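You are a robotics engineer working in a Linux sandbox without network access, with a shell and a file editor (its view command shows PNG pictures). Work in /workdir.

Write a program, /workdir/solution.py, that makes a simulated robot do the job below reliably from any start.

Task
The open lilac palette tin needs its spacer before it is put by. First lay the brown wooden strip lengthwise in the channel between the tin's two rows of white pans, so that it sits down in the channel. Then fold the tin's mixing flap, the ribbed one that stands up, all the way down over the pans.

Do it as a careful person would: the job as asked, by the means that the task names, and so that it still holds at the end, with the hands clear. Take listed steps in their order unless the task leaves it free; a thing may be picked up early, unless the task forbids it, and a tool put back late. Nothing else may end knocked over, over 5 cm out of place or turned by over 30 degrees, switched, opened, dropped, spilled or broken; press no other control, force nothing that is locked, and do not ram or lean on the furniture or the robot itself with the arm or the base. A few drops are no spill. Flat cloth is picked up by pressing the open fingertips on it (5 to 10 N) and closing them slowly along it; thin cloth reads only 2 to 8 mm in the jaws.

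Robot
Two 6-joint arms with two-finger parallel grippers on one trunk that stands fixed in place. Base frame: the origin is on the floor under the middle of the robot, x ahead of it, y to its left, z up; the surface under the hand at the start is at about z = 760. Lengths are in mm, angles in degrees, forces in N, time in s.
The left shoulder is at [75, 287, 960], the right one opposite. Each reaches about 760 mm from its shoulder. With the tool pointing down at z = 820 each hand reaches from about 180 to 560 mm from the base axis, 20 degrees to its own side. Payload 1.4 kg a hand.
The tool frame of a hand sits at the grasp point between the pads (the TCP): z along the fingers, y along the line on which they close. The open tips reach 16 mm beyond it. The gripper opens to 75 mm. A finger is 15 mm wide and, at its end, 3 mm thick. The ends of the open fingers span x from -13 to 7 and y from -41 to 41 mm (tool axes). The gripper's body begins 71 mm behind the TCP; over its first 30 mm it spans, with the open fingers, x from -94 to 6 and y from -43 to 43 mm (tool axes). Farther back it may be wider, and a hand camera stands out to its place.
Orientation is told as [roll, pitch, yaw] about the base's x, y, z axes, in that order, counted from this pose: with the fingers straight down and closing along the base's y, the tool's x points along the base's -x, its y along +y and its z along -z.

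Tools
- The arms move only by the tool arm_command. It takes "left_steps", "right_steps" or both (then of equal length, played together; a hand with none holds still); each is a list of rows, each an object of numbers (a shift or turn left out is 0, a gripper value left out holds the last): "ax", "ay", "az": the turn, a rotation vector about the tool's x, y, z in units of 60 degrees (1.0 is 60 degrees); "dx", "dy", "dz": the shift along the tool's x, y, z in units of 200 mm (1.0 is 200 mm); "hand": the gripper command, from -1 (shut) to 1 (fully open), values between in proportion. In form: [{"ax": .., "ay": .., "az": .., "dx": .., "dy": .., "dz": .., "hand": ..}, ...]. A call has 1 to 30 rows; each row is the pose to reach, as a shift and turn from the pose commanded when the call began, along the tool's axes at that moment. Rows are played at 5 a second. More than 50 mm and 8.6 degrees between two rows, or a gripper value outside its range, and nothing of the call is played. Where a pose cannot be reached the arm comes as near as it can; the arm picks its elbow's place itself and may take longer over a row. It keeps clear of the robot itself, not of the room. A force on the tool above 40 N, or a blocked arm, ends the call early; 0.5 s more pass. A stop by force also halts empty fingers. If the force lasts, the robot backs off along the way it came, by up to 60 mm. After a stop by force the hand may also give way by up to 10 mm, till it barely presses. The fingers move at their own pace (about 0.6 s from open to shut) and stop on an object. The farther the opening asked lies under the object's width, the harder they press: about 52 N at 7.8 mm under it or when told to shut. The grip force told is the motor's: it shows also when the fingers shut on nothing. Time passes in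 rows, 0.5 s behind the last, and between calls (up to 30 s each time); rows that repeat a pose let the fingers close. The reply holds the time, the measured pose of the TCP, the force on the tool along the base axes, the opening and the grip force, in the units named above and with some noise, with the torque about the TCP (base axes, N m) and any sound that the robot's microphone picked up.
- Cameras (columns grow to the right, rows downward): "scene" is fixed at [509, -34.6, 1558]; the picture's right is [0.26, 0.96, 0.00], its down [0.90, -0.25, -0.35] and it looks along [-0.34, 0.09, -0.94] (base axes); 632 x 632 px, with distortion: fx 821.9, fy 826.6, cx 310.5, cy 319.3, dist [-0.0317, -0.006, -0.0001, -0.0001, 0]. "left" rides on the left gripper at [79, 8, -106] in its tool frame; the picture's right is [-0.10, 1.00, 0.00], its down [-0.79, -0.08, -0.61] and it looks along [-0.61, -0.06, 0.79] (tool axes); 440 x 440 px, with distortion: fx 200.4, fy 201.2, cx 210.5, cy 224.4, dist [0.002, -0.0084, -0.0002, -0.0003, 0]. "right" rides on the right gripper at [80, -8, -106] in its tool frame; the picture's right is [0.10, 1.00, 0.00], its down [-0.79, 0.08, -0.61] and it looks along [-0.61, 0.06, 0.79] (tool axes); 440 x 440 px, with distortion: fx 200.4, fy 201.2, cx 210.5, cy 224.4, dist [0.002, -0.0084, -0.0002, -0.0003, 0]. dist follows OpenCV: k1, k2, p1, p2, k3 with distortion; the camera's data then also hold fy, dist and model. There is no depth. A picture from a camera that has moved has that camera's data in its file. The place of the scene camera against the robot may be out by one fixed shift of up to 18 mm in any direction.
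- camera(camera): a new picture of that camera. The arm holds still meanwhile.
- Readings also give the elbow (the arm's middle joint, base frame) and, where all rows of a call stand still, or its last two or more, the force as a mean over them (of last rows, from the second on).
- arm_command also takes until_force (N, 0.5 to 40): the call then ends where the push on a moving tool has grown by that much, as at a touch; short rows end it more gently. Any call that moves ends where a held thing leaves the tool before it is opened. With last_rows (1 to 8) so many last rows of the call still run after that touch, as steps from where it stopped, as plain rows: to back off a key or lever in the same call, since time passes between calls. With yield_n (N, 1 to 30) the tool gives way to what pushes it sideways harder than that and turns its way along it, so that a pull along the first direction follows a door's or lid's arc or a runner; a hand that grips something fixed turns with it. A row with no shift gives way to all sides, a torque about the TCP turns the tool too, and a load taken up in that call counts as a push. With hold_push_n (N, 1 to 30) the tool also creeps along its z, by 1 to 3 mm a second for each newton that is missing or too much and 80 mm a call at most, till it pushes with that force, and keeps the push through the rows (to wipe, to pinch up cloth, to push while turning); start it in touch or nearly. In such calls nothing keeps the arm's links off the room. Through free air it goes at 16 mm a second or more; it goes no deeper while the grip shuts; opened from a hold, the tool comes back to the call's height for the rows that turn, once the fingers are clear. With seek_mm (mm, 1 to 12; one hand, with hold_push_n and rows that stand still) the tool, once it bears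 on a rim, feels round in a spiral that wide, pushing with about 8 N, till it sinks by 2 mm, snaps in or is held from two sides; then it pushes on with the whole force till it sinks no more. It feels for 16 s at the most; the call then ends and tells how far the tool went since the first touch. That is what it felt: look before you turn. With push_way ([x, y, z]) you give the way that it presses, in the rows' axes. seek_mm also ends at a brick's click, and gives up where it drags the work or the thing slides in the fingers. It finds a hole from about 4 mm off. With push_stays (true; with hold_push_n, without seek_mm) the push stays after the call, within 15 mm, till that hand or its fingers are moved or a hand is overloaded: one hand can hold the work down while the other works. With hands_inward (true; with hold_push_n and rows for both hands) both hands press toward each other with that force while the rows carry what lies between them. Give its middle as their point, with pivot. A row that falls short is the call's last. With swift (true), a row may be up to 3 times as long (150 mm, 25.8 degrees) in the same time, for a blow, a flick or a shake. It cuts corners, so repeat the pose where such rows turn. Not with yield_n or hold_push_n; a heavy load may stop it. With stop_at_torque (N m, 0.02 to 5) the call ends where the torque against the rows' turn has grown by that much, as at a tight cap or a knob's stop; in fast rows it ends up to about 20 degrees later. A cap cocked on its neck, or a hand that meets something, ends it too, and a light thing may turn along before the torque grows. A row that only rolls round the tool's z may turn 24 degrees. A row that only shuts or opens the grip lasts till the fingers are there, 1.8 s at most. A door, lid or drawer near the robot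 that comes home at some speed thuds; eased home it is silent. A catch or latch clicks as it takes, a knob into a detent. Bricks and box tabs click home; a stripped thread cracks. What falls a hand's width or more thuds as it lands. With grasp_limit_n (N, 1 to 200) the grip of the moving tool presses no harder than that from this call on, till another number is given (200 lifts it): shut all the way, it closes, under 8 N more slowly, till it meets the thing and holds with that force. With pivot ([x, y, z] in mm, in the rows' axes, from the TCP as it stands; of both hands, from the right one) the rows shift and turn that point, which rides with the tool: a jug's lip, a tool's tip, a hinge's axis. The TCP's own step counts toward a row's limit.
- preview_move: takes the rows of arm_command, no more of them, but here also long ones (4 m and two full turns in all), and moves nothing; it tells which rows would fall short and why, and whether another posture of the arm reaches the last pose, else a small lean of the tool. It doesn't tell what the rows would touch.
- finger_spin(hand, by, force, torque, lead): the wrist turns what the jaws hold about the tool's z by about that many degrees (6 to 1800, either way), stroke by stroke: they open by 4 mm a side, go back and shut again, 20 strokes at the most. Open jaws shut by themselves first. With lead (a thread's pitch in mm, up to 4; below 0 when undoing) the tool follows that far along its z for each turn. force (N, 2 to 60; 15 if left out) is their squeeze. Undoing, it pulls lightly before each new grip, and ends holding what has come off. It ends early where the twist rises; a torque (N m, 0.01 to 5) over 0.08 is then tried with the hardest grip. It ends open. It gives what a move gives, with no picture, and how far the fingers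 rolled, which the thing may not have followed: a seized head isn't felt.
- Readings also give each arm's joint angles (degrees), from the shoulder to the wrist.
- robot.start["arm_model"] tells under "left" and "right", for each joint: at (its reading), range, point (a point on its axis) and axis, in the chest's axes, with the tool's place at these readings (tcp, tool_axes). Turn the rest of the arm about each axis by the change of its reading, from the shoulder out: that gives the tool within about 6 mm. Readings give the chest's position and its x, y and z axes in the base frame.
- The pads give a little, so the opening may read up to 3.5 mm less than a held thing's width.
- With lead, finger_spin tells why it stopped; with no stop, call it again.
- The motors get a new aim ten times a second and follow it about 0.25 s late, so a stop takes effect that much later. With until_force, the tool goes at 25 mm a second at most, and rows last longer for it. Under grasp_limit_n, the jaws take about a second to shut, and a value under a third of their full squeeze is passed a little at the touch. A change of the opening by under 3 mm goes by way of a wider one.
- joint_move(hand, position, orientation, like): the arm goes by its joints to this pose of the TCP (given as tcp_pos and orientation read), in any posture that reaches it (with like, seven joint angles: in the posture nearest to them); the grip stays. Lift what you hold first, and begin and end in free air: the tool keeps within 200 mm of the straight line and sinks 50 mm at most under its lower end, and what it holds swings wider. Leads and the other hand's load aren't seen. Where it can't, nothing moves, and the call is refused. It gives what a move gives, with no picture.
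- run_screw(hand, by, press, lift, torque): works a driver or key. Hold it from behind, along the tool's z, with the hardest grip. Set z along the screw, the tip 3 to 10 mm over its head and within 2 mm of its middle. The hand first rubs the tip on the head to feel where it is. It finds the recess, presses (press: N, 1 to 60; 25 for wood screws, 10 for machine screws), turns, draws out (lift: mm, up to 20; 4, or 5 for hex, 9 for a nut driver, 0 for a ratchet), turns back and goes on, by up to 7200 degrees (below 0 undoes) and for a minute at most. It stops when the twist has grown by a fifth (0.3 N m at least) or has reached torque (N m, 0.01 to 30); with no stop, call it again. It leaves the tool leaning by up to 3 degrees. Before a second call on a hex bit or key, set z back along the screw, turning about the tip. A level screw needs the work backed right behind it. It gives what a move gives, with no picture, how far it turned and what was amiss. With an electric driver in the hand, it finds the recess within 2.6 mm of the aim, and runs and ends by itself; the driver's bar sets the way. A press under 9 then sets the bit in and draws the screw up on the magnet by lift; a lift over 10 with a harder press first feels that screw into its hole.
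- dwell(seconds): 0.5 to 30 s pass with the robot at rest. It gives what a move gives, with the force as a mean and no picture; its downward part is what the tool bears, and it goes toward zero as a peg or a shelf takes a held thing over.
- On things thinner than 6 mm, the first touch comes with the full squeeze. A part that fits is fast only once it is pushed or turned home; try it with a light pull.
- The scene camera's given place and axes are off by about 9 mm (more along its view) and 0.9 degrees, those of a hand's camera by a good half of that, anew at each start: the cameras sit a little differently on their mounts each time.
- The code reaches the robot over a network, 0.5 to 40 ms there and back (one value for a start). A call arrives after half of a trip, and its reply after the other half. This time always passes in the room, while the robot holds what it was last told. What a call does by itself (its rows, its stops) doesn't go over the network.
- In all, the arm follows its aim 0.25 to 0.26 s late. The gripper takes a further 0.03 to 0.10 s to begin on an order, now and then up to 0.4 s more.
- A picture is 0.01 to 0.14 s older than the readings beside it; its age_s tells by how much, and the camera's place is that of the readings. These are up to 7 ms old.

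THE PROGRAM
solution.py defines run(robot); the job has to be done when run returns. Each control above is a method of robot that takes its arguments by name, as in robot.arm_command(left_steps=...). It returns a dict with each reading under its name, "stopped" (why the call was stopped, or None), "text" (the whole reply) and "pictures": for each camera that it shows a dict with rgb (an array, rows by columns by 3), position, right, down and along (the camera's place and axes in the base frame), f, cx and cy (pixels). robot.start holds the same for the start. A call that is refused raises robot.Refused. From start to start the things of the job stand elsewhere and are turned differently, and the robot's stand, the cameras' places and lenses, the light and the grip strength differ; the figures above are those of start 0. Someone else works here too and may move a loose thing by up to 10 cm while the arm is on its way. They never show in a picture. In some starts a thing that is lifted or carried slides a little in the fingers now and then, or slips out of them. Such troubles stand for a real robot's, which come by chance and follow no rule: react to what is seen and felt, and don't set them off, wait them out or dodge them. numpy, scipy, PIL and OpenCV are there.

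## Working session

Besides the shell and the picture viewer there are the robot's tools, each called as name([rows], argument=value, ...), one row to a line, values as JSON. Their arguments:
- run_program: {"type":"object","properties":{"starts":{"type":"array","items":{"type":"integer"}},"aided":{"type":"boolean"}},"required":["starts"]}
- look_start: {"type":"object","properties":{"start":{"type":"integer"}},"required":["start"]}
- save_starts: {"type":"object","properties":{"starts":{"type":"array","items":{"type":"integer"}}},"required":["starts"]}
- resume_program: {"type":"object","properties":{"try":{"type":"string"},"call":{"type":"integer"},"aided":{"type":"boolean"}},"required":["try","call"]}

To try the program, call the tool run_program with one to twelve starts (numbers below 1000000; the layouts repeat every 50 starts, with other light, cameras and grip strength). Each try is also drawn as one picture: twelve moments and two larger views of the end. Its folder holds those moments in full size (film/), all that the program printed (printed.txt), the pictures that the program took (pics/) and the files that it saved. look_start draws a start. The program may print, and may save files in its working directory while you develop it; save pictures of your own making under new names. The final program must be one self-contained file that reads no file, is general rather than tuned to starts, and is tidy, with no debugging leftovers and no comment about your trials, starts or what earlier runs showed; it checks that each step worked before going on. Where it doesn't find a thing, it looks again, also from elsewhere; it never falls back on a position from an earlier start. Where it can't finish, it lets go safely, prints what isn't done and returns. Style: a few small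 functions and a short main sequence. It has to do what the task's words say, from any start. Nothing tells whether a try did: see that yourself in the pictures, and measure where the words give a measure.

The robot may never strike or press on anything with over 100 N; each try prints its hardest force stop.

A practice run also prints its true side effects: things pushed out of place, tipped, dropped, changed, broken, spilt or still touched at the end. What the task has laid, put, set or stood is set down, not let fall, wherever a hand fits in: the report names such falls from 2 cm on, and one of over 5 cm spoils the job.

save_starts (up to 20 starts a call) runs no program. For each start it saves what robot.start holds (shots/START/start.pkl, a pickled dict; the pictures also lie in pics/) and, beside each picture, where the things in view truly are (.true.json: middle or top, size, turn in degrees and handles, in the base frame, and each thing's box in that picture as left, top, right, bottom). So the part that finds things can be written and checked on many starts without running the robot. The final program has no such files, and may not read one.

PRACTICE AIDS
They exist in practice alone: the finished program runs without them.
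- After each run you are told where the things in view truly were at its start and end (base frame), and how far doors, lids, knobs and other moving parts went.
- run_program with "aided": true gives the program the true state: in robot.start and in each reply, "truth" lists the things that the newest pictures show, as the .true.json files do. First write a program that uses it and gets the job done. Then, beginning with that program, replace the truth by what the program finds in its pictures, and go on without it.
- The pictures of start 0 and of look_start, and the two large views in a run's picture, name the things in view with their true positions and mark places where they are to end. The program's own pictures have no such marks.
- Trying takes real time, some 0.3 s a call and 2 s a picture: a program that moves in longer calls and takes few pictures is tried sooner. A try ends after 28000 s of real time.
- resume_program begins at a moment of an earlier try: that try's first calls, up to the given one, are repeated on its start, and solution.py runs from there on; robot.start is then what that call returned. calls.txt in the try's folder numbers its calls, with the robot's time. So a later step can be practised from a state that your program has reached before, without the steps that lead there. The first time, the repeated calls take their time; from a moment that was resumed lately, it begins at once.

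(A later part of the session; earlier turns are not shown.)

View /workdir/runs/003_start0/film.png

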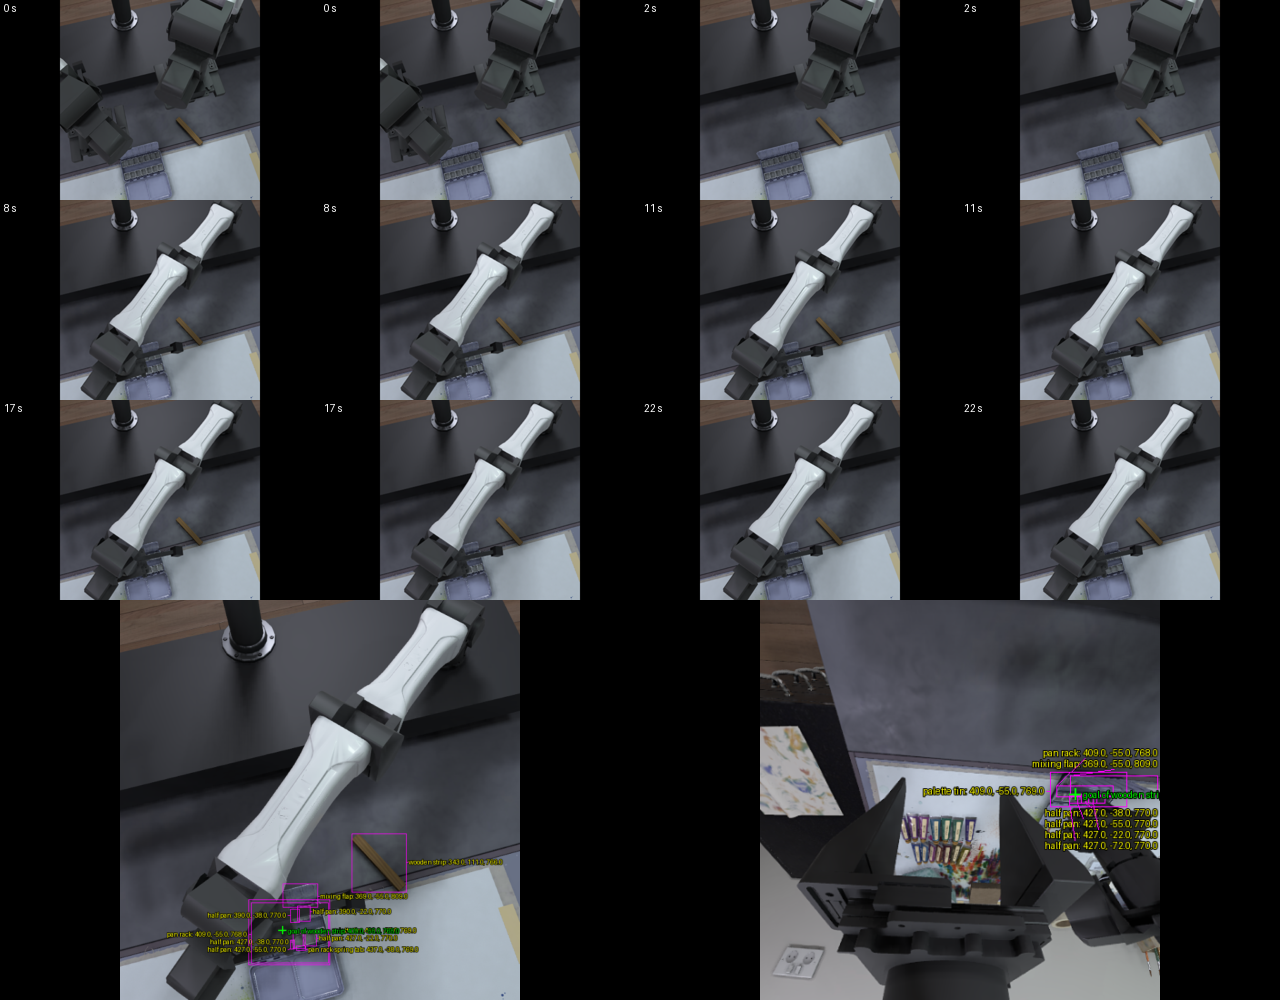

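```bash
cd /workdir; cat > mont.py <<'E'
import sys, cv2, numpy as np
out=sys.argv[1]; sc=float(sys.argv[2]); cols=int(sys.argv[3]); fs=sys.argv[4:]
crop=None
if fs[0].startswith('crop='):
    crop=list(map(int,fs[0][5:].split(','))); fs=fs[1:]
ims=[]
for f in fs:
    i=cv2.imread(f)
    if crop: i=i[crop[1]:crop[3],crop[0]:crop[2]]
    i=cv2.resize(i,None,fx=sc,fy=sc,interpolation=cv2.INTER_CUBIC if sc>1 else cv2.INTER_AREA)
    if ims and i.shape!=ims[0].shape: i=cv2.resize(i,ims[0].shape[1::-1],interpolation=cv2.INTER_AREA)
    cv2.putText(i,'/'.join(f.split('/')[-3:]).replace('pics/','')[-34:],(4,14),0,0.45,(0,255,255),1)
    ims.append(i)
while len(ims)%cols: ims.append(np.zeros_like(ims[0]))
cv2.imwrite(out,np.vstack([np.hstack(ims[i:i+cols]) for i in range(0,len(ims),cols)]))
E
P=runs/003_start0/pics; python3 mont.py tmp/a.png 2 2 $P/007_left.png $P/010_left.png $P/016_left.png $P/041_left.png; python3 mont.py tmp/b.png 6 1 crop=110,90,330,290 $P/016_left.png
```

```text
(no output)
```

View /workdir/tmp/a.png

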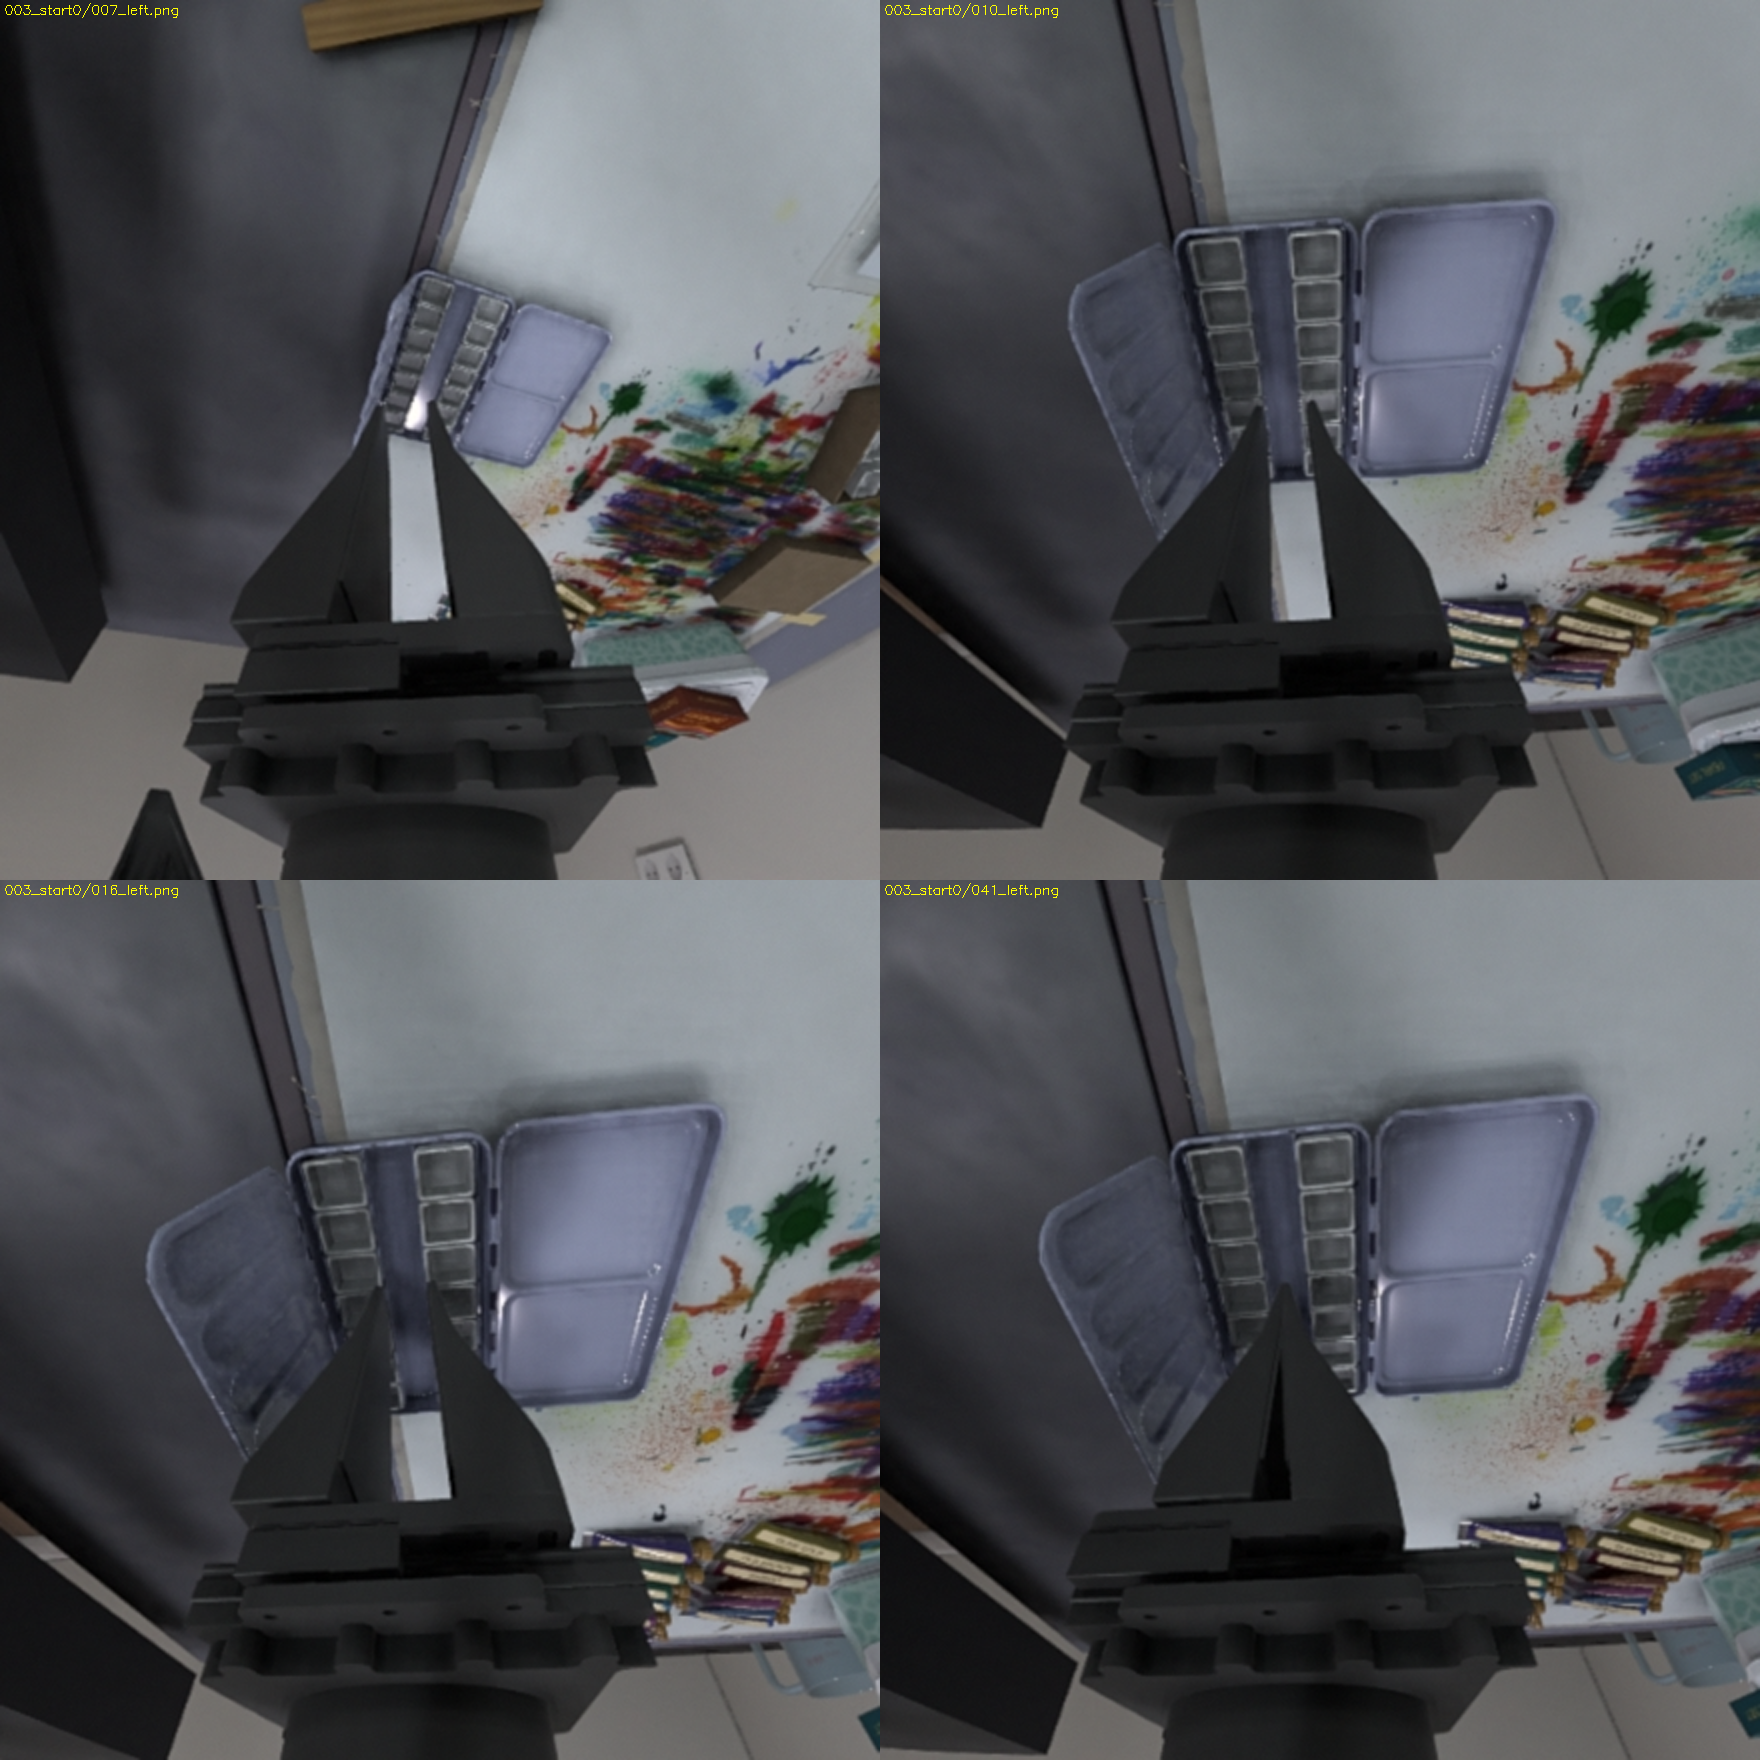

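View /workdir/tmp/b.png

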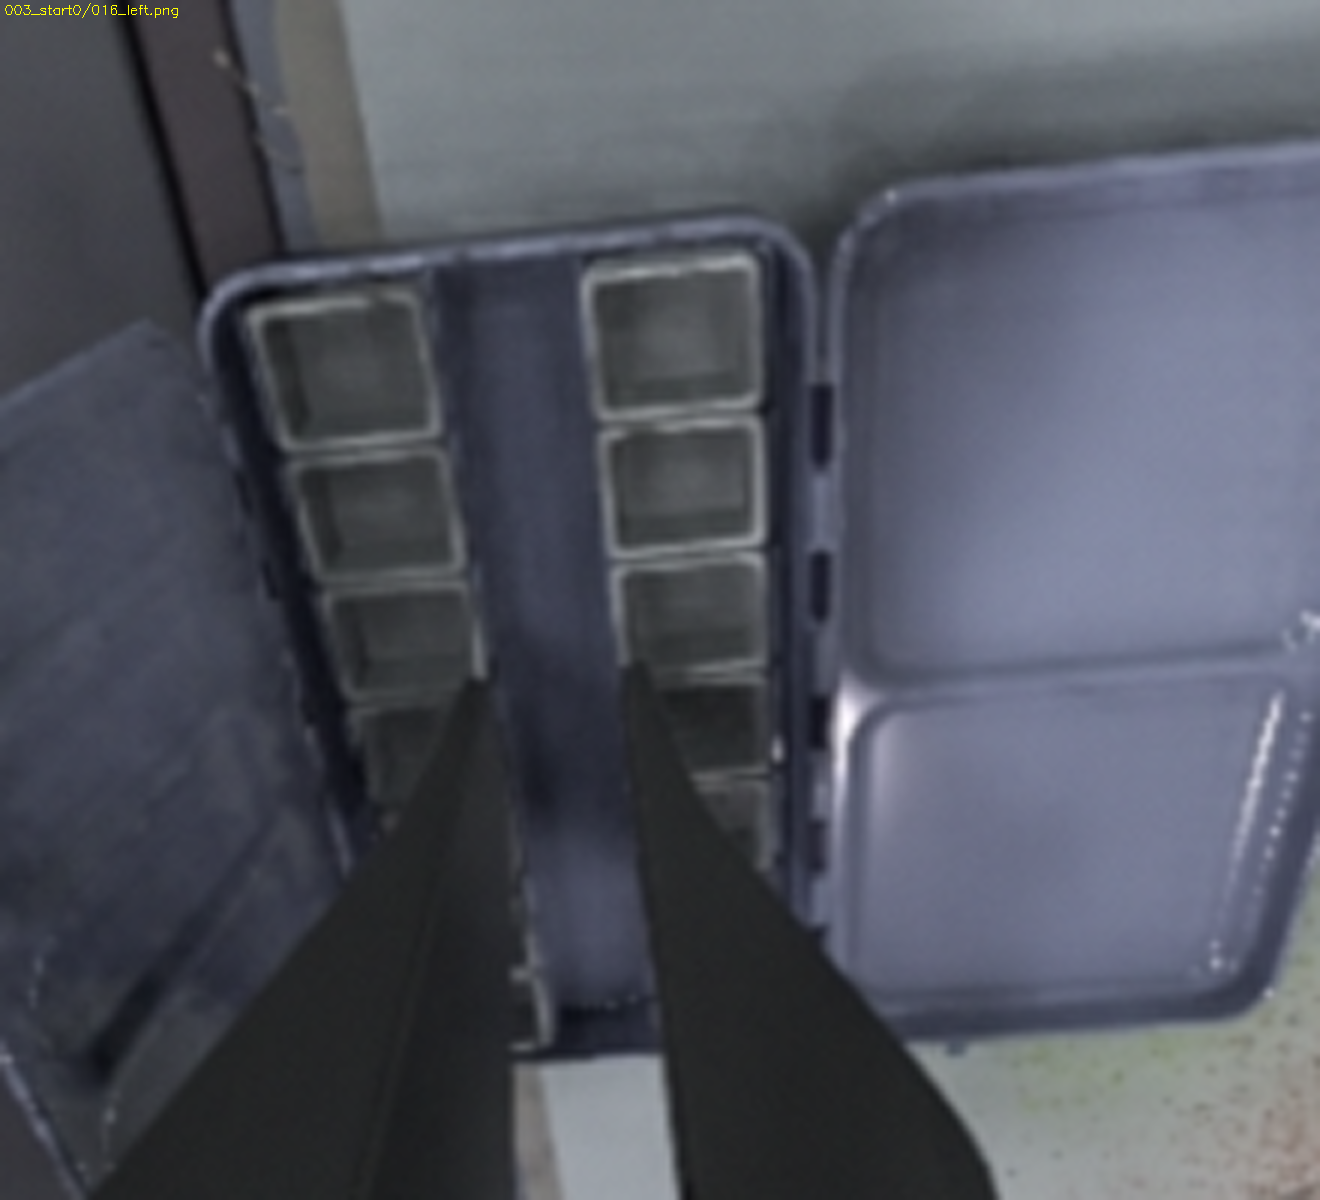

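```bash
cd /workdir; cat > kin.py <<'E'
import pickle, numpy as np
from scipy.spatial.transform import Rotation as Rot
from scipy.optimize import least_squares
DOWN = np.diag([-1.0, 1.0, -1.0])
st=pickle.load(open('shots/0/start.pkl','rb'))
def fk(m,q):
    R=np.eye(3); t=np.zeros(3)
    for i in range(7):
        a=np.array(m['axis'][i]); 
        if not a.any(): continue
        r=Rot.from_rotvec(a/np.linalg.norm(a)*np.radians(q[i]-m['at'][i])).as_matrix(); p=np.array(m['point'][i])
        t=t+R@(p-r@p); R=R@r
    return R@np.array(m['tcp'])+t+[0,0,959.9], R@np.array(m['tool_axes']).T
def ik(side,p,R):
    m=st['arm_model'][side]; idx=[0,1,3,4,5,6]
    def f(x):
        q=np.zeros(7); q[idx]=x; a,b=fk(m,q)
        return np.r_[a-p, 200*Rot.from_matrix(R.T@b).as_rotvec()]
    lo=np.array(m['range'])[idx,0].copy(); hi=np.array(m['range'])[idx,1]; lo[2]=14
    r=least_squares(f,[30,40,80,60,90,0],bounds=(lo,hi))
    return r.x, np.linalg.norm(r.fun)
def pose(yaw,tilt):
    return Rot.from_euler('z',yaw,degrees=True).as_matrix()@DOWN@Rot.from_euler('y',-tilt,degrees=True).as_matrix()
if __name__=='__main__':
    np.set_printoptions(precision=0,suppress=True)
    print(pose(90,20).round(2))
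    for tin in [(409,-105),(409,-5),(459,-55),(459,-5),(509,-105),(509,-55),(509,-5)]:
        for tilt,off in [(0,0),(15,0),(20,0),(20,20),(25,0),(25,20),(30,20)]:
            q,e=ik('right',np.array([tin[0],tin[1]-off,790.]),pose(90,tilt))
            q2,e2=ik('right',np.array([tin[0],tin[1]-off,850.]),pose(90,tilt))
            print(tin,tilt,off,q,round(e,1),'|',q2,round(e2,1))
E
python3 kin.py
```

```text
[[-0. -1.  0.]
 [-1.  0.  0.]
 [-0.  0. -1.]]
(409, -105) 0 0 [ 34.  44.  89.  48.  90. -56.] 0.0 | [ 34.  38.  83.  58.  90. -56.] 0.0
(409, -105) 15 0 [ 29.  37. 100.  36.  77. -60.] 0.0 | [ 29.  31.  94.  48.  77. -60.] 0.0
(409, -105) 20 0 [ 27.  35. 103.  33.  72. -61.] 0.0 | [ 27.  29.  97.  44.  72. -61.] 0.0
(409, -105) 20 20 [ 25.  34. 105.  33.  72. -64.] 0.0 | [ 25.  27. 100.  44.  72. -64.] 0.0
(409, -105) 25 0 [ 25.  34. 106.  29.  68. -63.] 0.0 | [ 25.  27. 100.  41.  68. -63.] 0.0
(409, -105) 25 20 [ 23.  33. 108.  30.  67. -65.] 0.0 | [ 23.  26. 102.  41.  67. -65.] 0.0
(409, -105) 30 20 [ 20.  32. 110.  27.  62. -67.] 0.0 | [ 20.  25. 105.  39.  62. -67.] 0.0
(409, -5) 0 0 [ 44.  58.  62.  60.  90. -46.] 0.0 | [ 44.  55.  54.  71.  90. -46.] 0.0
(409, -5) 15 0 [ 40.  47.  81.  42.  79. -49.] 0.0 | [ 40.  43.  75.  53.  79. -49.] 0.0
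(409, -5) 20 0 [ 39.  45.  86.  37.  75. -50.] 0.0 | [ 39.  40.  80.  47.  75. -50.] 0.0
(409, -5) 20 20 [ 37.  42.  90.  35.  74. -52.] 0.0 | [ 37.  37.  84.  46.  74. -52.] 0.0
(409, -5) 25 0 [ 37.  42.  91.  31.  70. -50.] 0.0 | [ 37.  37.  85.  42.  70. -50.] 0.0
(409, -5) 25 20 [ 35.  40.  94.  30.  70. -52.] 0.0 | [ 35.  35.  89.  41.  70. -52.] 0.0
(409, -5) 30 20 [ 33.  39.  99.  25.  65. -53.] 0.0 | [ 33.  33.  93.  36.  65. -53.] 0.0
(459, -55) 0 0 [ 36.  60.  58.  62.  90. -54.] 0.0 | [ 36.  57.  50.  73.  90. -54.] 0.0
(459, -55) 15 0 [ 31.  50.  75.  47.  77. -58.] 0.0 | [ 31.  46.  69.  57.  77. -58.] 0.0
(459, -55) 20 0 [ 30.  48.  80.  42.  73. -59.] 0.0 | [ 30.  43.  73.  53.  73. -59.] 0.0
(459, -55) 20 20 [ 28.  46.  83.  41.  72. -61.] 0.0 | [ 28.  41.  77.  52.  72. -61.] 0.0
(459, -55) 25 0 [ 28.  46.  84.  38.  68. -59.] 0.0 | [ 28.  41.  78.  48.  68. -59.] 0.0
(459, -55) 25 20 [ 26.  45.  87.  37.  68. -62.] 0.0 | [ 26.  39.  81.  48.  68. -62.] 0.0
(459, -55) 30 20 [ 24.  43.  90.  33.  63. -62.] 0.0 | [ 24.  38.  85.  44.  63. -62.] 0.0
(459, -5) 0 0 [ 40.  72.  34.  74.  90. -50.] 0.0 | [ 40.  73.  18.  88.  90. -50.] 2.9
(459, -5) 15 0 [ 36.  57.  62.  51.  78. -53.] 0.0 | [ 36.  54.  55.  62.  78. -53.] 0.0
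(459, -5) 20 0 [ 35.  54.  69.  46.  74. -53.] 0.0 | [ 35.  50.  62.  56.  74. -53.] 0.0
(459, -5) 20 20 [ 33.  51.  73.  44.  73. -55.] 0.0 | [ 33.  47.  67.  55.  73. -55.] 0.0
(459, -5) 25 0 [ 34.  51.  74.  40.  69. -54.] 0.0 | [ 34.  47.  68.  51.  69. -54.] 0.0
(459, -5) 25 20 [ 32.  49.  78.  39.  69. -56.] 0.0 | [ 32.  44.  72.  49.  69. -56.] 0.0
(459, -5) 30 20 [ 30.  47.  83.  34.  64. -56.] 0.0 | [ 30.  42.  77.  44.  64. -56.] 0.0
(509, -105) 0 0 [ 28.  65.  48.  67.  90. -62.] 0.0 | [ 28.  64.  37.  79.  90. -62.] 0.0
(509, -105) 15 0 [ 23.  56.  64.  54.  76. -66.] 0.0 | [ 23.  53.  56.  65.  76. -66.] 0.0
(509, -105) 20 0 [ 22.  54.  68.  50.  71. -67.] 0.0 | [ 22.  50.  61.  61.  71. -67.] 0.0
(509, -105) 20 20 [ 20.  53.  71.  50.  71. -69.] 0.0 | [ 20.  49.  64.  60.  71. -69.] 0.0
(509, -105) 25 0 [ 20.  53.  71.  47.  67. -68.] 0.0 | [ 20.  49.  65.  57.  67. -68.] 0.0
(509, -105) 25 20 [ 18.  51.  74.  47.  66. -70.] 0.0 | [ 18.  47.  67.  57.  66. -70.] 0.0
(509, -105) 30 20 [ 16.  50.  76.  44.  61. -72.] 0.0 | [ 16.  46.  70.  55.  61. -72.] 0.0
(509, -55) 0 0 [ 33.  82.  14.  84.  90. -57.] 1.7 | [ 33.  75.  15.  88.  90. -58.] 9.3
(509, -55) 15 0 [ 29.  62.  52.  58.  77. -61.] 0.0 | [ 29.  60.  42.  70.  77. -61.] 0.0
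(509, -55) 20 0 [ 27.  59.  58.  53.  72. -61.] 0.0 | [ 27.  57.  50.  64.  72. -61.] 0.0
(509, -55) 20 20 [ 25.  57.  63.  52.  72. -64.] 0.0 | [ 25.  54.  55.  63.  72. -64.] 0.0
(509, -55) 25 0 [ 26.  57.  63.  48.  68. -62.] 0.0 | [ 26.  53.  56.  59.  68. -62.] 0.0
(509, -55) 25 20 [ 23.  55.  67.  47.  67. -64.] 0.0 | [ 23.  51.  60.  58.  67. -64.] 0.0
(509, -55) 30 20 [ 22.  53.  71.  44.  62. -65.] 0.0 | [ 22.  49.  65.  54.  62. -65.] 0.0
(509, -5) 0 0 [ 37.  82.  14.  80.  90. -54.] 19.9 | [ 37.  76.  14.  84.  90. -54.] 27.3
(509, -5) 15 0 [ 33.  74.  29.  69.  78. -56.] 0.0 | [ 33.  75.  14.  82.  78. -56.] 5.0
(509, -5) 20 0 [ 32.  68.  42.  59.  73. -56.] 0.0 | [ 32.  68.  27.  74.  73. -56.] 0.0
(509, -5) 20 20 [ 30.  64.  50.  56.  73. -58.] 0.0 | [ 30.  62.  39.  68.  73. -58.] 0.0
(509, -5) 25 0 [ 31.  64.  51.  52.  69. -57.] 0.0 | [ 31.  62.  41.  64.  69. -57.] 0.0
(509, -5) 25 20 [ 29.  61.  57.  50.  68. -59.] 0.0 | [ 29.  58.  48.  62.  68. -59.] 0.0
(509, -5) 30 20 [ 27.  58.  62.  45.  64. -59.] 0.0 | [ 27.  54.  55.  56.  64. -59.] 0.0
```

```bash
cd /workdir; cat > base.py <<'E'
import pickle, time
import numpy as np, cv2
from scipy.spatial.transform import Rotation as Rot
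DOWN = np.diag([-1.0, 1.0, -1.0])
LOG=[]
np.set_printoptions(precision=1,suppress=True)
def axes_of(rpy):
    return Rot.from_euler('xyz', rpy, degrees=True).as_matrix() @ DOWN
def pose(yaw,tilt):
    return Rot.from_euler('z',yaw,degrees=True).as_matrix()@DOWN@Rot.from_euler('y',-tilt,degrees=True).as_matrix()
class Arm:
    def __init__(s, robot, side):
        s.robot, s.side = robot, side
        s.cp=np.array(robot.start[side+'_tcp_pos'], float); s.cR=axes_of(robot.start[side+'_orientation'])
        s.note(robot.start,'start')
    def note(s, r, tag=''):
        s.r = r
        s.p = np.array(r[s.side+'_tcp_pos'], float)
        s.R = axes_of(r[s.side+'_orientation'])
        LOG.append((tag,s.side,r,s.cp.copy(),s.cR.copy()))
        extra=[l for l in r['text'].split('\n') if not l.startswith(('left_','right_','chest','time_s','left joints','right joints'))]
        print(tag, s.side, r['time_s'], s.p, 'e',s.p-s.cp, Rot.from_matrix(s.R@s.cR.T).as_rotvec(degrees=True), 'F', r[s.side+'_force'], 'w', r[s.side+'_grip_width'], r[s.side+'_gripper_force'], r['stopped'], extra)
        return r
    def play(s, poses, hand=None, tag='', **kw):
        rows=[]
        for p,R in poses:
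            d = s.cR.T @ (np.array(p, float) - s.cp)
            w = Rot.from_matrix(s.cR.T @ R).as_rotvec(degrees=True)
            row=dict(zip(('dx','dy','dz','ax','ay','az'), map(float,np.r_[d/200, w/60])))
            if hand is not None: row['hand']=hand
            rows.append(row)
        r=s.robot.arm_command(**{s.side+'_steps':rows}, **kw)
        s.cp,s.cR=np.array(poses[-1][0],float),poses[-1][1]
        return s.note(r,tag)
    def go(s, p, R=None, hand=None, step=30, turn=7, hold=1, tag='go', **kw):
        R = s.cR if R is None else R
        d = np.array(p, float) - s.cp
        w = Rot.from_matrix(s.cR.T @ R).as_rotvec(degrees=True)
        n = int(max(1, np.ceil(np.linalg.norm(d)/step), np.ceil(np.linalg.norm(w)/turn)))
        return s.play([(s.cp+d*k/n, s.cR@Rot.from_rotvec(w*k/n,degrees=True).as_matrix()) for k in list(range(1,n+1))+[n]*hold],hand,tag,**kw)
    def jm(s,p,R):
        r=s.robot.joint_move(hand=s.side,position=list(map(float,p)),orientation=list(map(float,Rot.from_matrix(R@DOWN).as_euler('xyz',degrees=True))))
        s.cp,s.cR=np.array(p,float),R
        return s.note(r,'jm')
    def look(s, cam=None, tag='look'):
        r=s.robot.camera(camera=cam or s.side)
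        LOG.append((tag,s.side,r,s.cp.copy(),s.cR.copy()))
        return r
def dump():
    pickle.dump(LOG, open('log.pkl','wb'))
E
cat base.py > solution.py; cat >> solution.py <<'E'
def run(robot):
    T={t['name']:t for t in robot.start['truth']}
    ch=np.array(T['pan rack channel']['top'])
    L=Arm(robot,'left'); A=Arm(robot,'right')
    try:
        L.go([330,200,930]); A.go([330,-150,920])
        L.go([330,60,880],pose(-90,30)); A.go([330,-25,915],pose(0,0),hand=1); L.look()
        A.go([330,-10,900],hand=-1); L.look(); 
        A.go([330,-100,920]); L.go([300,250,930],pose(0,0))
        R=pose(90,20)
        A.go(ch+[0,-60,130],R,hand=-0.6); A.look()
        A.go(ch+[0,-20,80],R); A.look()
        c=ch+[0,-20,45]
        A.go(c,R,step=10); A.look()
        for dx in (1,2,3,4,5,6,5,4,3,2,1,0,-1,-2,-3,-4):
            A.go(c+[dx,0,0],R,tag='dx%d'%dx)
            if dx%2==0: A.look()
        A.go(c,R)
        for tgt in (0,1,2,1,0):
            ps=[(c+[tgt,0,0]+np.array([a,0,0]),R) for a in (5,-4.5,4,-3.5,3,-2.5,2,-1.5,1,-0.5,0)]
            A.play(ps,tag='dither%d'%tgt); A.look()
        for dz in (2,4,6,8,6,4,2,0,-2,-4):
            A.go(c+[0,0,dz],R,tag='dz%d'%dz)
        A.look()
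        for yaw in (0.5,1,1.5,2,1.5,1,0.5,0):
            A.go(c,pose(90+yaw,20),tag='yaw%.1f'%yaw)
        A.look()
        A.go(ch+[0,-20,50],pose(90,0)); A.look()
        A.go(ch+[0,-100,120],pose(90,0)); A.look()
        A.go(ch+[-100,0,150],pose(0,0),hand=1); A.look()
    finally: dump()
E
```

```text
(no output)
```

run_program(starts=[2], aided=true)

```text
start 2: the program ran to its end; ended at 75 s after 76 calls; force stops 0; side effects: none; picture: runs/004_start2/film.png
truly, at the start (base frame, mm): wooden strip middle [322.0, 123.0, 765.0], turned -19.0 degrees; pan rack channel top [459.0, -55.0, 765.0], turned -90.0 degrees; mixing flap middle [419.0, -55.0, 809.0], turned to 100.0 degrees (shut 0.0, open 184.0); half pan middle [440.0, -5.0, 770.0], turned -90.0 degrees; half pan middle [440.0, -22.0, 770.0], turned -90.0 degrees; half pan middle [477.0, -5.0, 770.0], turned -90.0 degrees; half pan middle [440.0, -38.0, 770.0], turned -90.0 degrees; half pan middle [477.0, -22.0, 770.0], turned -90.0 degrees; half pan middle [440.0, -105.0, 770.0], turned -90.0 degrees; half pan middle [440.0, -88.0, 770.0], turned -90.0 degrees; half pan middle [440.0, -55.0, 770.0], turned -90.0 degrees; half pan middle [477.0, -38.0, 770.0], turned -90.0 degrees; half pan middle [440.0, -72.0, 770.0], turned -90.0 degrees; palette tin middle [459.0, -55.0, 769.0], turned -90.0 degrees; pan rack middle [459.0, -55.0, 768.0], turned -90.0 degrees; half pan middle [477.0, -55.0, 770.0], turned -90.0 degrees
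truly, at the end (base frame, mm): wooden strip middle [322.0, 123.0, 765.0], turned -19.0 degrees; pan rack channel top [459.0, -55.0, 765.0], turned -90.0 degrees; mixing flap middle [419.0, -55.0, 809.0], turned to 100.0 degrees (shut 0.0, open 184.0); half pan middle [440.0, -38.0, 770.0], turned -90.0 degrees; half pan middle [440.0, -22.0, 770.0], turned -90.0 degrees; palette tin middle [459.0, -55.0, 769.0], turned -90.0 degrees; half pan middle [440.0, -5.0, 770.0], turned -90.0 degrees; pan rack middle [459.0, -55.0, 768.0], turned -90.0 degrees; half pan middle [477.0, -72.0, 770.0], turned -90.0 degrees; half pan middle [477.0, -88.0, 770.0], turned -90.0 degrees; half pan middle [477.0, -55.0, 770.0], turned -90.0 degrees; half pan middle [477.0, -105.0, 770.0], turned -90.0 degrees; half pan middle [477.0, -38.0, 770.0], turned -90.0 degrees; half pan middle [477.0, -22.0, 770.0], turned -90.0 degrees; half pan middle [477.0, -5.0, 770.0], turned -90.0 degrees; palette lid middle [529.0, -55.0, 769.0], turned to 180.0 degrees (shut 0.0, open 180.0)
truly, parts that move: mixing flap turns from 0 (shut) to 184 (open) degrees: 100 at the start, 100 to 100 on the way, 100 at the end; palette lid turns from 0 (shut) to 180 (open) degrees: 180 at the start, 180 to 180 on the way, 180 at the end; pan rack spring tab turns from -5 (shut) to 12 (open) degrees: -1.3 at the start, -1.3 to -1.3 on the way, -1.3 at the end; pan rack spring tab turns from -5 (shut) to 12 (open) degrees: -1.3 at the start, -1.3 to -1.3 on the way, -1.3 at the end; pan rack spring tab turns from -5 (shut) to 12 (open) degrees: -1.3 at the start, -1.3 to -1.3 on the way, -1.3 at the end; pan rack spring tab turns from -5 (shut) to 12 (open) degrees: -1.3 at the start, -1.3 to -1.3 on the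 way, -1.3 at the end; pan rack spring tab turns from -5 (shut) to 12 (open) degrees: -1.3 at the start, -1.3 to -1.3 on the way, -1.3 at the end; pan rack spring tab turns from -5 (shut) to 12 (open) degrees: -1.3 at the start, -1.3 to -1.3 on the way, -1.3 at the end
 14.9 0.0 None []
dither0 right 51.7 [458.  -86.9 820.6] e [ -1.  -11.9  10.6] [0.1 0.3 0. ] F [-0.3, 0.4, 0.0] w 14.9 0.0 None []
dz2 right 52.7 [457.9 -87.3 820.6] e [ -1.1 -12.3   8.6] [0.1 0.4 0. ] F [-1.2, -0.1, -0.8] w 14.9 0.0 None []
dz4 right 53.7 [456.9 -87.7 821. ] e [ -2.1 -12.7   7. ] [-0.1  0.6  0. ] F [0.4, 0.3, -1.1] w 14.9 0.0 None []
dz6 right 54.6 [456.3 -87.6 821.4] e [ -2.7 -12.6   5.4] [-0.1  0.8  0.1] F [0.0, -0.8, -2.1] w 14.9 0.1 None []
dz8 right 55.6 [455.7 -88.1 822.1] e [ -3.3 -13.1   4.1] [-0.2  0.9  0. ] F [0.7, -0.2, -2.0] w 14.9 0.0 None []
dz6 right 56.5 [455.7 -88.  822.1] e [ -3.3 -13.    6.1] [-0.2  0.9  0. ] F [-0.1, 0.0, -1.3] w 14.9 0.1 None []
dz4 right 57.5 [456.  -87.9 822. ] e [ -3.  -12.9   8. ] [-0.2  0.8  0. ] F [-0.3, -0.1, -0.8] w 14.9 0.0 None []
dz2 right 58.4 [457.6 -87.8 822.1] e [ -1.4 -12.8  10.1] [0.  0.6 0. ] F [2.9, 1.1, -0.1] w 14.9 0.0 None []
dz0 right 59.4 [458.6 -87.2 822. ] e [ -0.4 -12.2  12. ] [0.1 0.3 0. ] F [2.0, 0.1, 0.5] w 14.9 0.0 None []
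dz-2 right 60.3 [458.7 -87.1 821.5] e [ -0.3 -12.1  13.5] [ 0.1  0.2 -0. ] F [0.4, 0.4, 1.0] w 14.9 0.0 None []
dz-4 right 61.3 [459.8 -86.4 821. ] e [  0.8 -11.4  15. ] [ 0.3 -0.1 -0. ] F [1.0, -0.3, 0.9] w 14.9 0.1 None []
yaw0.5 right 62.3 [457.4 -87.8 821.4] e [ -1.6 -12.8  11.4] [-0.1  0.5 -0.2] F [-1.8, -1.3, -1.5] w 14.9 0.0 None []
yaw1.0 right 63.2 [457.7 -87.  821.4] e [ -1.3 -12.   11.4] [-0.   0.2 -0.1] F [2.1, 1.2, -1.1] w 14.9 0.1 None []
yaw1.5 right 64.2 [457.8 -88.  821.6] e [ -1.2 -13.   11.6] [-0.1  0.3 -0.5] F [-3.4, -1.2, -0.9] w 14.9 0.2 None []
yaw2.0 right 65.1 [460.4 -86.4 824.4] e [  1.4 -11.4  14.4] [ 0.1 -0.3 -0.1] F [2.6, 1.0, 0.8] w 14.9 0.1 None []
yaw1.5 right 66.1 [459.7 -86.9 822.7] e [  0.7 -11.9  12.7] [ 0.  -0.2  0.3] F [2.6, 0.8, 0.3] w 14.9 0.0 None []
yaw1.0 right 67.0 [459.7 -86.9 822.4] e [  0.7 -11.9  12.4] [ 0.1 -0.2  0.3] F [2.1, 1.1, 1.1] w 14.9 0.1 None []
yaw0.5 right 68.0 [458.4 -87.4 821.3] e [ -0.6 -12.4  11.3] [-0.   0.2  0.4] F [1.1, 1.0, 0.3] w 14.9 0.0 None []
yaw0.0 right 68.9 [458.1 -87.1 821.2] e [ -0.9 -12.1  11.2] [-0.   0.3  0.6] F [-0.9, -0.7, -0.2] w 14.9 0.1 None []
go right 70.3 [459.7 -86.4 830.4] e [  0.7 -11.4  15.4] [ 0.6 -0.3  0.5] F [-4.6, -3.4, 1.3] w 14.9 0.0 None []
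go right 71.9 [ 459.9 -164.4  892.9] e [ 0.9 -9.4  7.9] [0.2 0.3 0.1] F [4.6, 2.9, 0.4] w 14.9 0.0 None []
go right 75.3 [359.9 -67.8 923.6] e [  0.9 -12.8   8.6] [-0.2  0.4  0.4] F [4.6, 3.4, 0.0] w 75.2 0.0 None []
```

```bash
cd /workdir; cut -c1-220 runs/004_start2/printed.txt | head -48; ls runs/004_start2/pics/*.png | tr '\n' ' '; P=runs/004_start2/pics; python3 mont.py tmp/a.png 2 2 $(ls $P/*left.png | tail -2) $(ls $P/*right.png | sed -n '2p;4p')
```

```text
start left 0.0 [357.4 168.5 957. ] e [0. 0. 0.] [0. 0. 0.] F [-0.4, 0.1, 0.5] w 75.2 0.0 None []
start right 0.0 [ 286.1 -170.3 1012.1] e [0. 0. 0.] [0. 0. 0.] F [-0.1, 0.6, 0.4] w 75.0 0.1 None []
go left 1.2 [330.8 198.6 929.4] e [ 0.8 -1.4 -0.6] [0.2 0.3 0.1] F [3.5, -2.1, 0.3] w 75.2 0.0 None []
go right 2.8 [ 330.7 -149.   923.7] e [0.7 1.  3.7] [ 0.3 -0.6  0. ] F [-0.1, -0.7, 1.0] w 75.0 0.2 None []
go left 6.3 [331.8  61.5 883.8] e [1.8 1.5 3.8] [-0.1 -0.3  0.8] F [0.2, 0.7, 1.3] w 75.2 0.0 None []
go right 8.1 [328.5 -45.3 918. ] e [ -1.5 -20.3   3. ] [-2.7  1.  -1.2] F [-2.9, -9.6, -0.3] w 74.6 0.0 None []
go right 9.4 [330.2 -26.9 914.3] e [  0.2 -16.9  14.3] [-0.7 -0.4  0.1] F [-2.9, -2.6, -0.1] w 0.3 41.0 None ['right hand out of reach, approached as far as the arm can: row 1 (row 1: the arm would meet the other arm; sh
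go right 11.0 [ 331.3 -113.2  928.9] e [  1.3 -13.2   8.9] [-0.8  0.  -0.1] F [4.0, 3.2, 1.8] w 0.3 41.3 None []
go left 14.5 [298.3 248.7 928.8] e [-1.7 -1.3 -1.2] [-0.3  0.1 -0.6] F [-3.8, 0.3, -0.5] w 75.2 0.2 None []
go right 18.1 [ 457.9 -127.3  909.8] e [ -1.1 -12.3  14.8] [-0.2 -0.6 -0.1] F [-5.5, -1.9, -1.6] w 14.9 0.1 None []
go right 19.5 [460.8 -86.9 864.3] e [  1.8 -11.9  19.3] [ 0.5 -0.7  0.2] F [0.4, -0.2, 1.7] w 14.9 0.1 None []
go right 21.1 [461.  -86.3 829.5] e [  2.  -11.3  19.5] [ 0.5 -0.6  0.1] F [0.2, 0.5, 1.2] w 14.9 0.0 None []
dx1 right 22.1 [460.9 -86.8 828.2] e [  0.9 -11.8  18.2] [ 0.4 -0.5  0. ] F [-1.5, -2.6, 1.0] w 14.9 0.0 None []
dx2 right 23.1 [460.3 -87.  825.5] e [ -0.7 -12.   15.5] [ 0.3 -0.2  0. ] F [-4.3, -2.6, -0.4] w 14.9 0.1 None []
dx3 right 24.0 [461.3 -87.1 825.8] e [ -0.7 -12.1  15.8] [ 0.4 -0.3 -0. ] F [-4.3, -2.5, 0.5] w 14.9 0.1 None []
dx4 right 25.0 [462.6 -86.8 825.9] e [ -0.4 -11.8  15.9] [ 0.4 -0.3 -0. ] F [-4.5, -2.0, 0.2] w 14.9 0.1 None []
dx5 right 26.0 [463.6 -86.9 825.8] e [ -0.4 -11.9  15.8] [ 0.4 -0.3 -0. ] F [-7.9, -3.4, 0.1] w 14.9 0.1 None []
dx6 right 27.0 [464.1 -86.5 825.1] e [ -0.9 -11.5  15.1] [ 0.4 -0.4 -0. ] F [-4.7, -2.1, 0.1] w 14.9 0.1 None []
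dx5 right 28.0 [464.1 -86.4 825.2] e [  0.1 -11.4  15.2] [ 0.4 -0.4 -0. ] F [-2.5, -1.2, 0.2] w 14.9 0.1 None []
dx4 right 28.9 [464.  -86.2 825.3] e [  1.  -11.2  15.3] [ 0.4 -0.4 -0. ] F [0.8, 0.2, 1.2] w 14.9 0.0 None []
dx3 right 29.9 [463.9 -86.2 825.2] e [  1.9 -11.2  15.2] [ 0.4 -0.4 -0. ] F [0.7, 1.2, 0.9] w 14.9 0.0 None []
dx2 right 30.9 [461.5 -87.  823.1] e [  0.5 -12.   13.1] [ 0.2 -0.   0. ] F [1.6, 1.4, 0.4] w 14.9 0.0 None []
dx1 right 31.9 [460.5 -87.3 822.1] e [  0.5 -12.3  12.1] [0.2 0.2 0.1] F [3.7, 0.9, 0.4] w 14.9 0.1 None []
dx0 right 32.8 [459.1 -87.6 820.6] e [  0.1 -12.6  10.6] [0.  0.4 0. ] F [3.3, 0.2, -1.3] w 14.9 0.2 None []
dx-1 right 33.8 [457.9 -87.8 819.7] e [ -0.1 -12.8   9.7] [0.  0.6 0.1] F [5.0, 1.2, 0.2] w 14.9 0.0 None []
dx-2 right 34.8 [457.  -87.8 819. ] e [  0.  -12.8   9. ] [-0.1  0.7  0.1] F [5.0, 2.4, -0.5] w 14.9 0.0 None []
dx-3 right 35.8 [454.8 -88.7 816.5] e [ -1.2 -13.7   6.5] [-0.2  0.8  0.1] F [4.9, 2.1, -1.0] w 14.9 0.0 None []
dx-4 right 36.7 [454.7 -88.5 817. ] e [ -0.3 -13.5   7. ] [-0.2  0.8  0.1] F [5.3, 1.7, -1.4] w 14.9 0.1 None []
go right 37.7 [456.7 -88.3 818.3] e [ -2.3 -13.3   8.3] [0.  0.6 0. ] F [-1.1, -0.6, -0.4] w 14.9 0.0 None []
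dither0 right 40.5 [457.9 -87.6 820.1] e [ -1.1 -12.6  10.1] [0.1 0.4 0. ] F [-2.1, -1.2, -0.6] w 14.9 0.1 None []
dither1 right 43.3 [459.1 -86.9 821.5] e [ -0.9 -11.9  11.5] [ 0.1  0.2 -0. ] F [-0.8, 0.5, -0.2] w 14.9 0.1 None []
dither2 right 46.1 [460.1 -87.2 821.9] e [ -0.9 -12.2  11.9] [ 0.1  0.2 -0. ] F [-1.2, -1.1, -0.7] w 14.9 0.0 None []
dither1 right 48.9 [458.8 -87.3 820.5] e [ -1.2 -12.3  10.5] [0.1 0.4 0. ] F [0.2, 0.2, -0.8] w 14.9 0.0 None []
dither0 right 51.7 [458.  -86.9 820.6] e [ -1.  -11.9  10.6] [0.1 0.3 0. ] F [-0.3, 0.4, 0.0] w 14.9 0.0 None []
dz2 right 52.7 [457.9 -87.3 820.6] e [ -1.1 -12.3   8.6] [0.1 0.4 0. ] F [-1.2, -0.1, -0.8] w 14.9 0.0 None []
dz4 right 53.7 [456.9 -87.7 821. ] e [ -2.1 -12.7   7. ] [-0.1  0.6  0. ] F [0.4, 0.3, -1.1] w 14.9 0.0 None []
dz6 right 54.6 [456.3 -87.6 821.4] e [ -2.7 -12.6   5.4] [-0.1  0.8  0.1] F [0.0, -0.8, -2.1] w 14.9 0.1 None []
dz8 right 55.6 [455.7 -88.1 822.1] e [ -3.3 -13.1   4.1] [-0.2  0.9  0. ] F [0.7, -0.2, -2.0] w 14.9 0.0 None []
dz6 right 56.5 [455.7 -88.  822.1] e [ -3.3 -13.    6.1] [-0.2  0.9  0. ] F [-0.1, 0.0, -1.3] w 14.9 0.1 None []
dz4 right 57.5 [456.  -87.9 822. ] e [ -3.  -12.9   8. ] [-0.2  0.8  0. ] F [-0.3, -0.1, -0.8] w 14.9 0.0 None []
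dz2 right 58.4 [457.6 -87.8 822.1] e [ -1.4 -12.8  10.1] [0.  0.6 0. ] F [2.9, 1.1, -0.1] w 14.9 0.0 None []
dz0 right 59.4 [458.6 -87.2 822. ] e [ -0.4 -12.2  12. ] [0.1 0.3 0. ] F [2.0, 0.1, 0.5] w 14.9 0.0 None []
dz-2 right 60.3 [458.7 -87.1 821.5] e [ -0.3 -12.1  13.5] [ 0.1  0.2 -0. ] F [0.4, 0.4, 1.0] w 14.9 0.0 None []
dz-4 right 61.3 [459.8 -86.4 821. ] e [  0.8 -11.4  15. ] [ 0.3 -0.1 -0. ] F [1.0, -0.3, 0.9] w 14.9 0.1 None []
yaw0.5 right 62.3 [457.4 -87.8 821.4] e [ -1.6 -12.8  11.4] [-0.1  0.5 -0.2] F [-1.8, -1.3, -1.5] w 14.9 0.0 None []
yaw1.0 right 63.2 [457.7 -87.  821.4] e [ -1.3 -12.   11.4] [-0.   0.2 -0.1] F [2.1, 1.2, -1.1] w 14.9 0.1 None []
yaw1.5 right 64.2 [457.8 -88.  821.6] e [ -1.2 -13.   11.6] [-0.1  0.3 -0.5] F [-3.4, -1.2, -0.9] w 14.9 0.2 None []
yaw2.0 right 65.1 [460.4 -86.4 824.4] e [  1.4 -11.4  14.4] [ 0.1 -0.3 -0.1] F [2.6, 1.0, 0.8] w 14.9 0.1 None []
runs/004_start2/pics/000_left.png runs/004_start2/pics/000_right.png runs/004_start2/pics/000_scene.png runs/004_start2/pics/006_left.png runs/004_start2/pics/008_left.png runs/004_start2/pics/013_right.png runs/004_start2/pics/015_right.png runs/004_start2/pics/018_right.png runs/004_start2/pics/021_right.png runs/004_start2/pics/024_right.png runs/004_start2/pics/028_right.png runs/004_start2/pics/031_right.png runs/004_start2/pics/034_right.png runs/004_start2/pics/038_right.png runs/004_start2/pics/041_right.png runs/004_start2/pics/044_right.png runs/004_start2/pics/048_right.png runs/004_start2/pics/050_right.png runs/004_start2/pics/053_right.png runs/004_start2/pics/055_right.png runs/004_start2/pics/058_right.png runs/004_start2/pics/070_right.png runs/004_start2/pics/081_right.png runs/004_start2/pics/083_right.png runs/004_start2/pics/085_right.png runs/004_start2/pics/088_right.png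 
```

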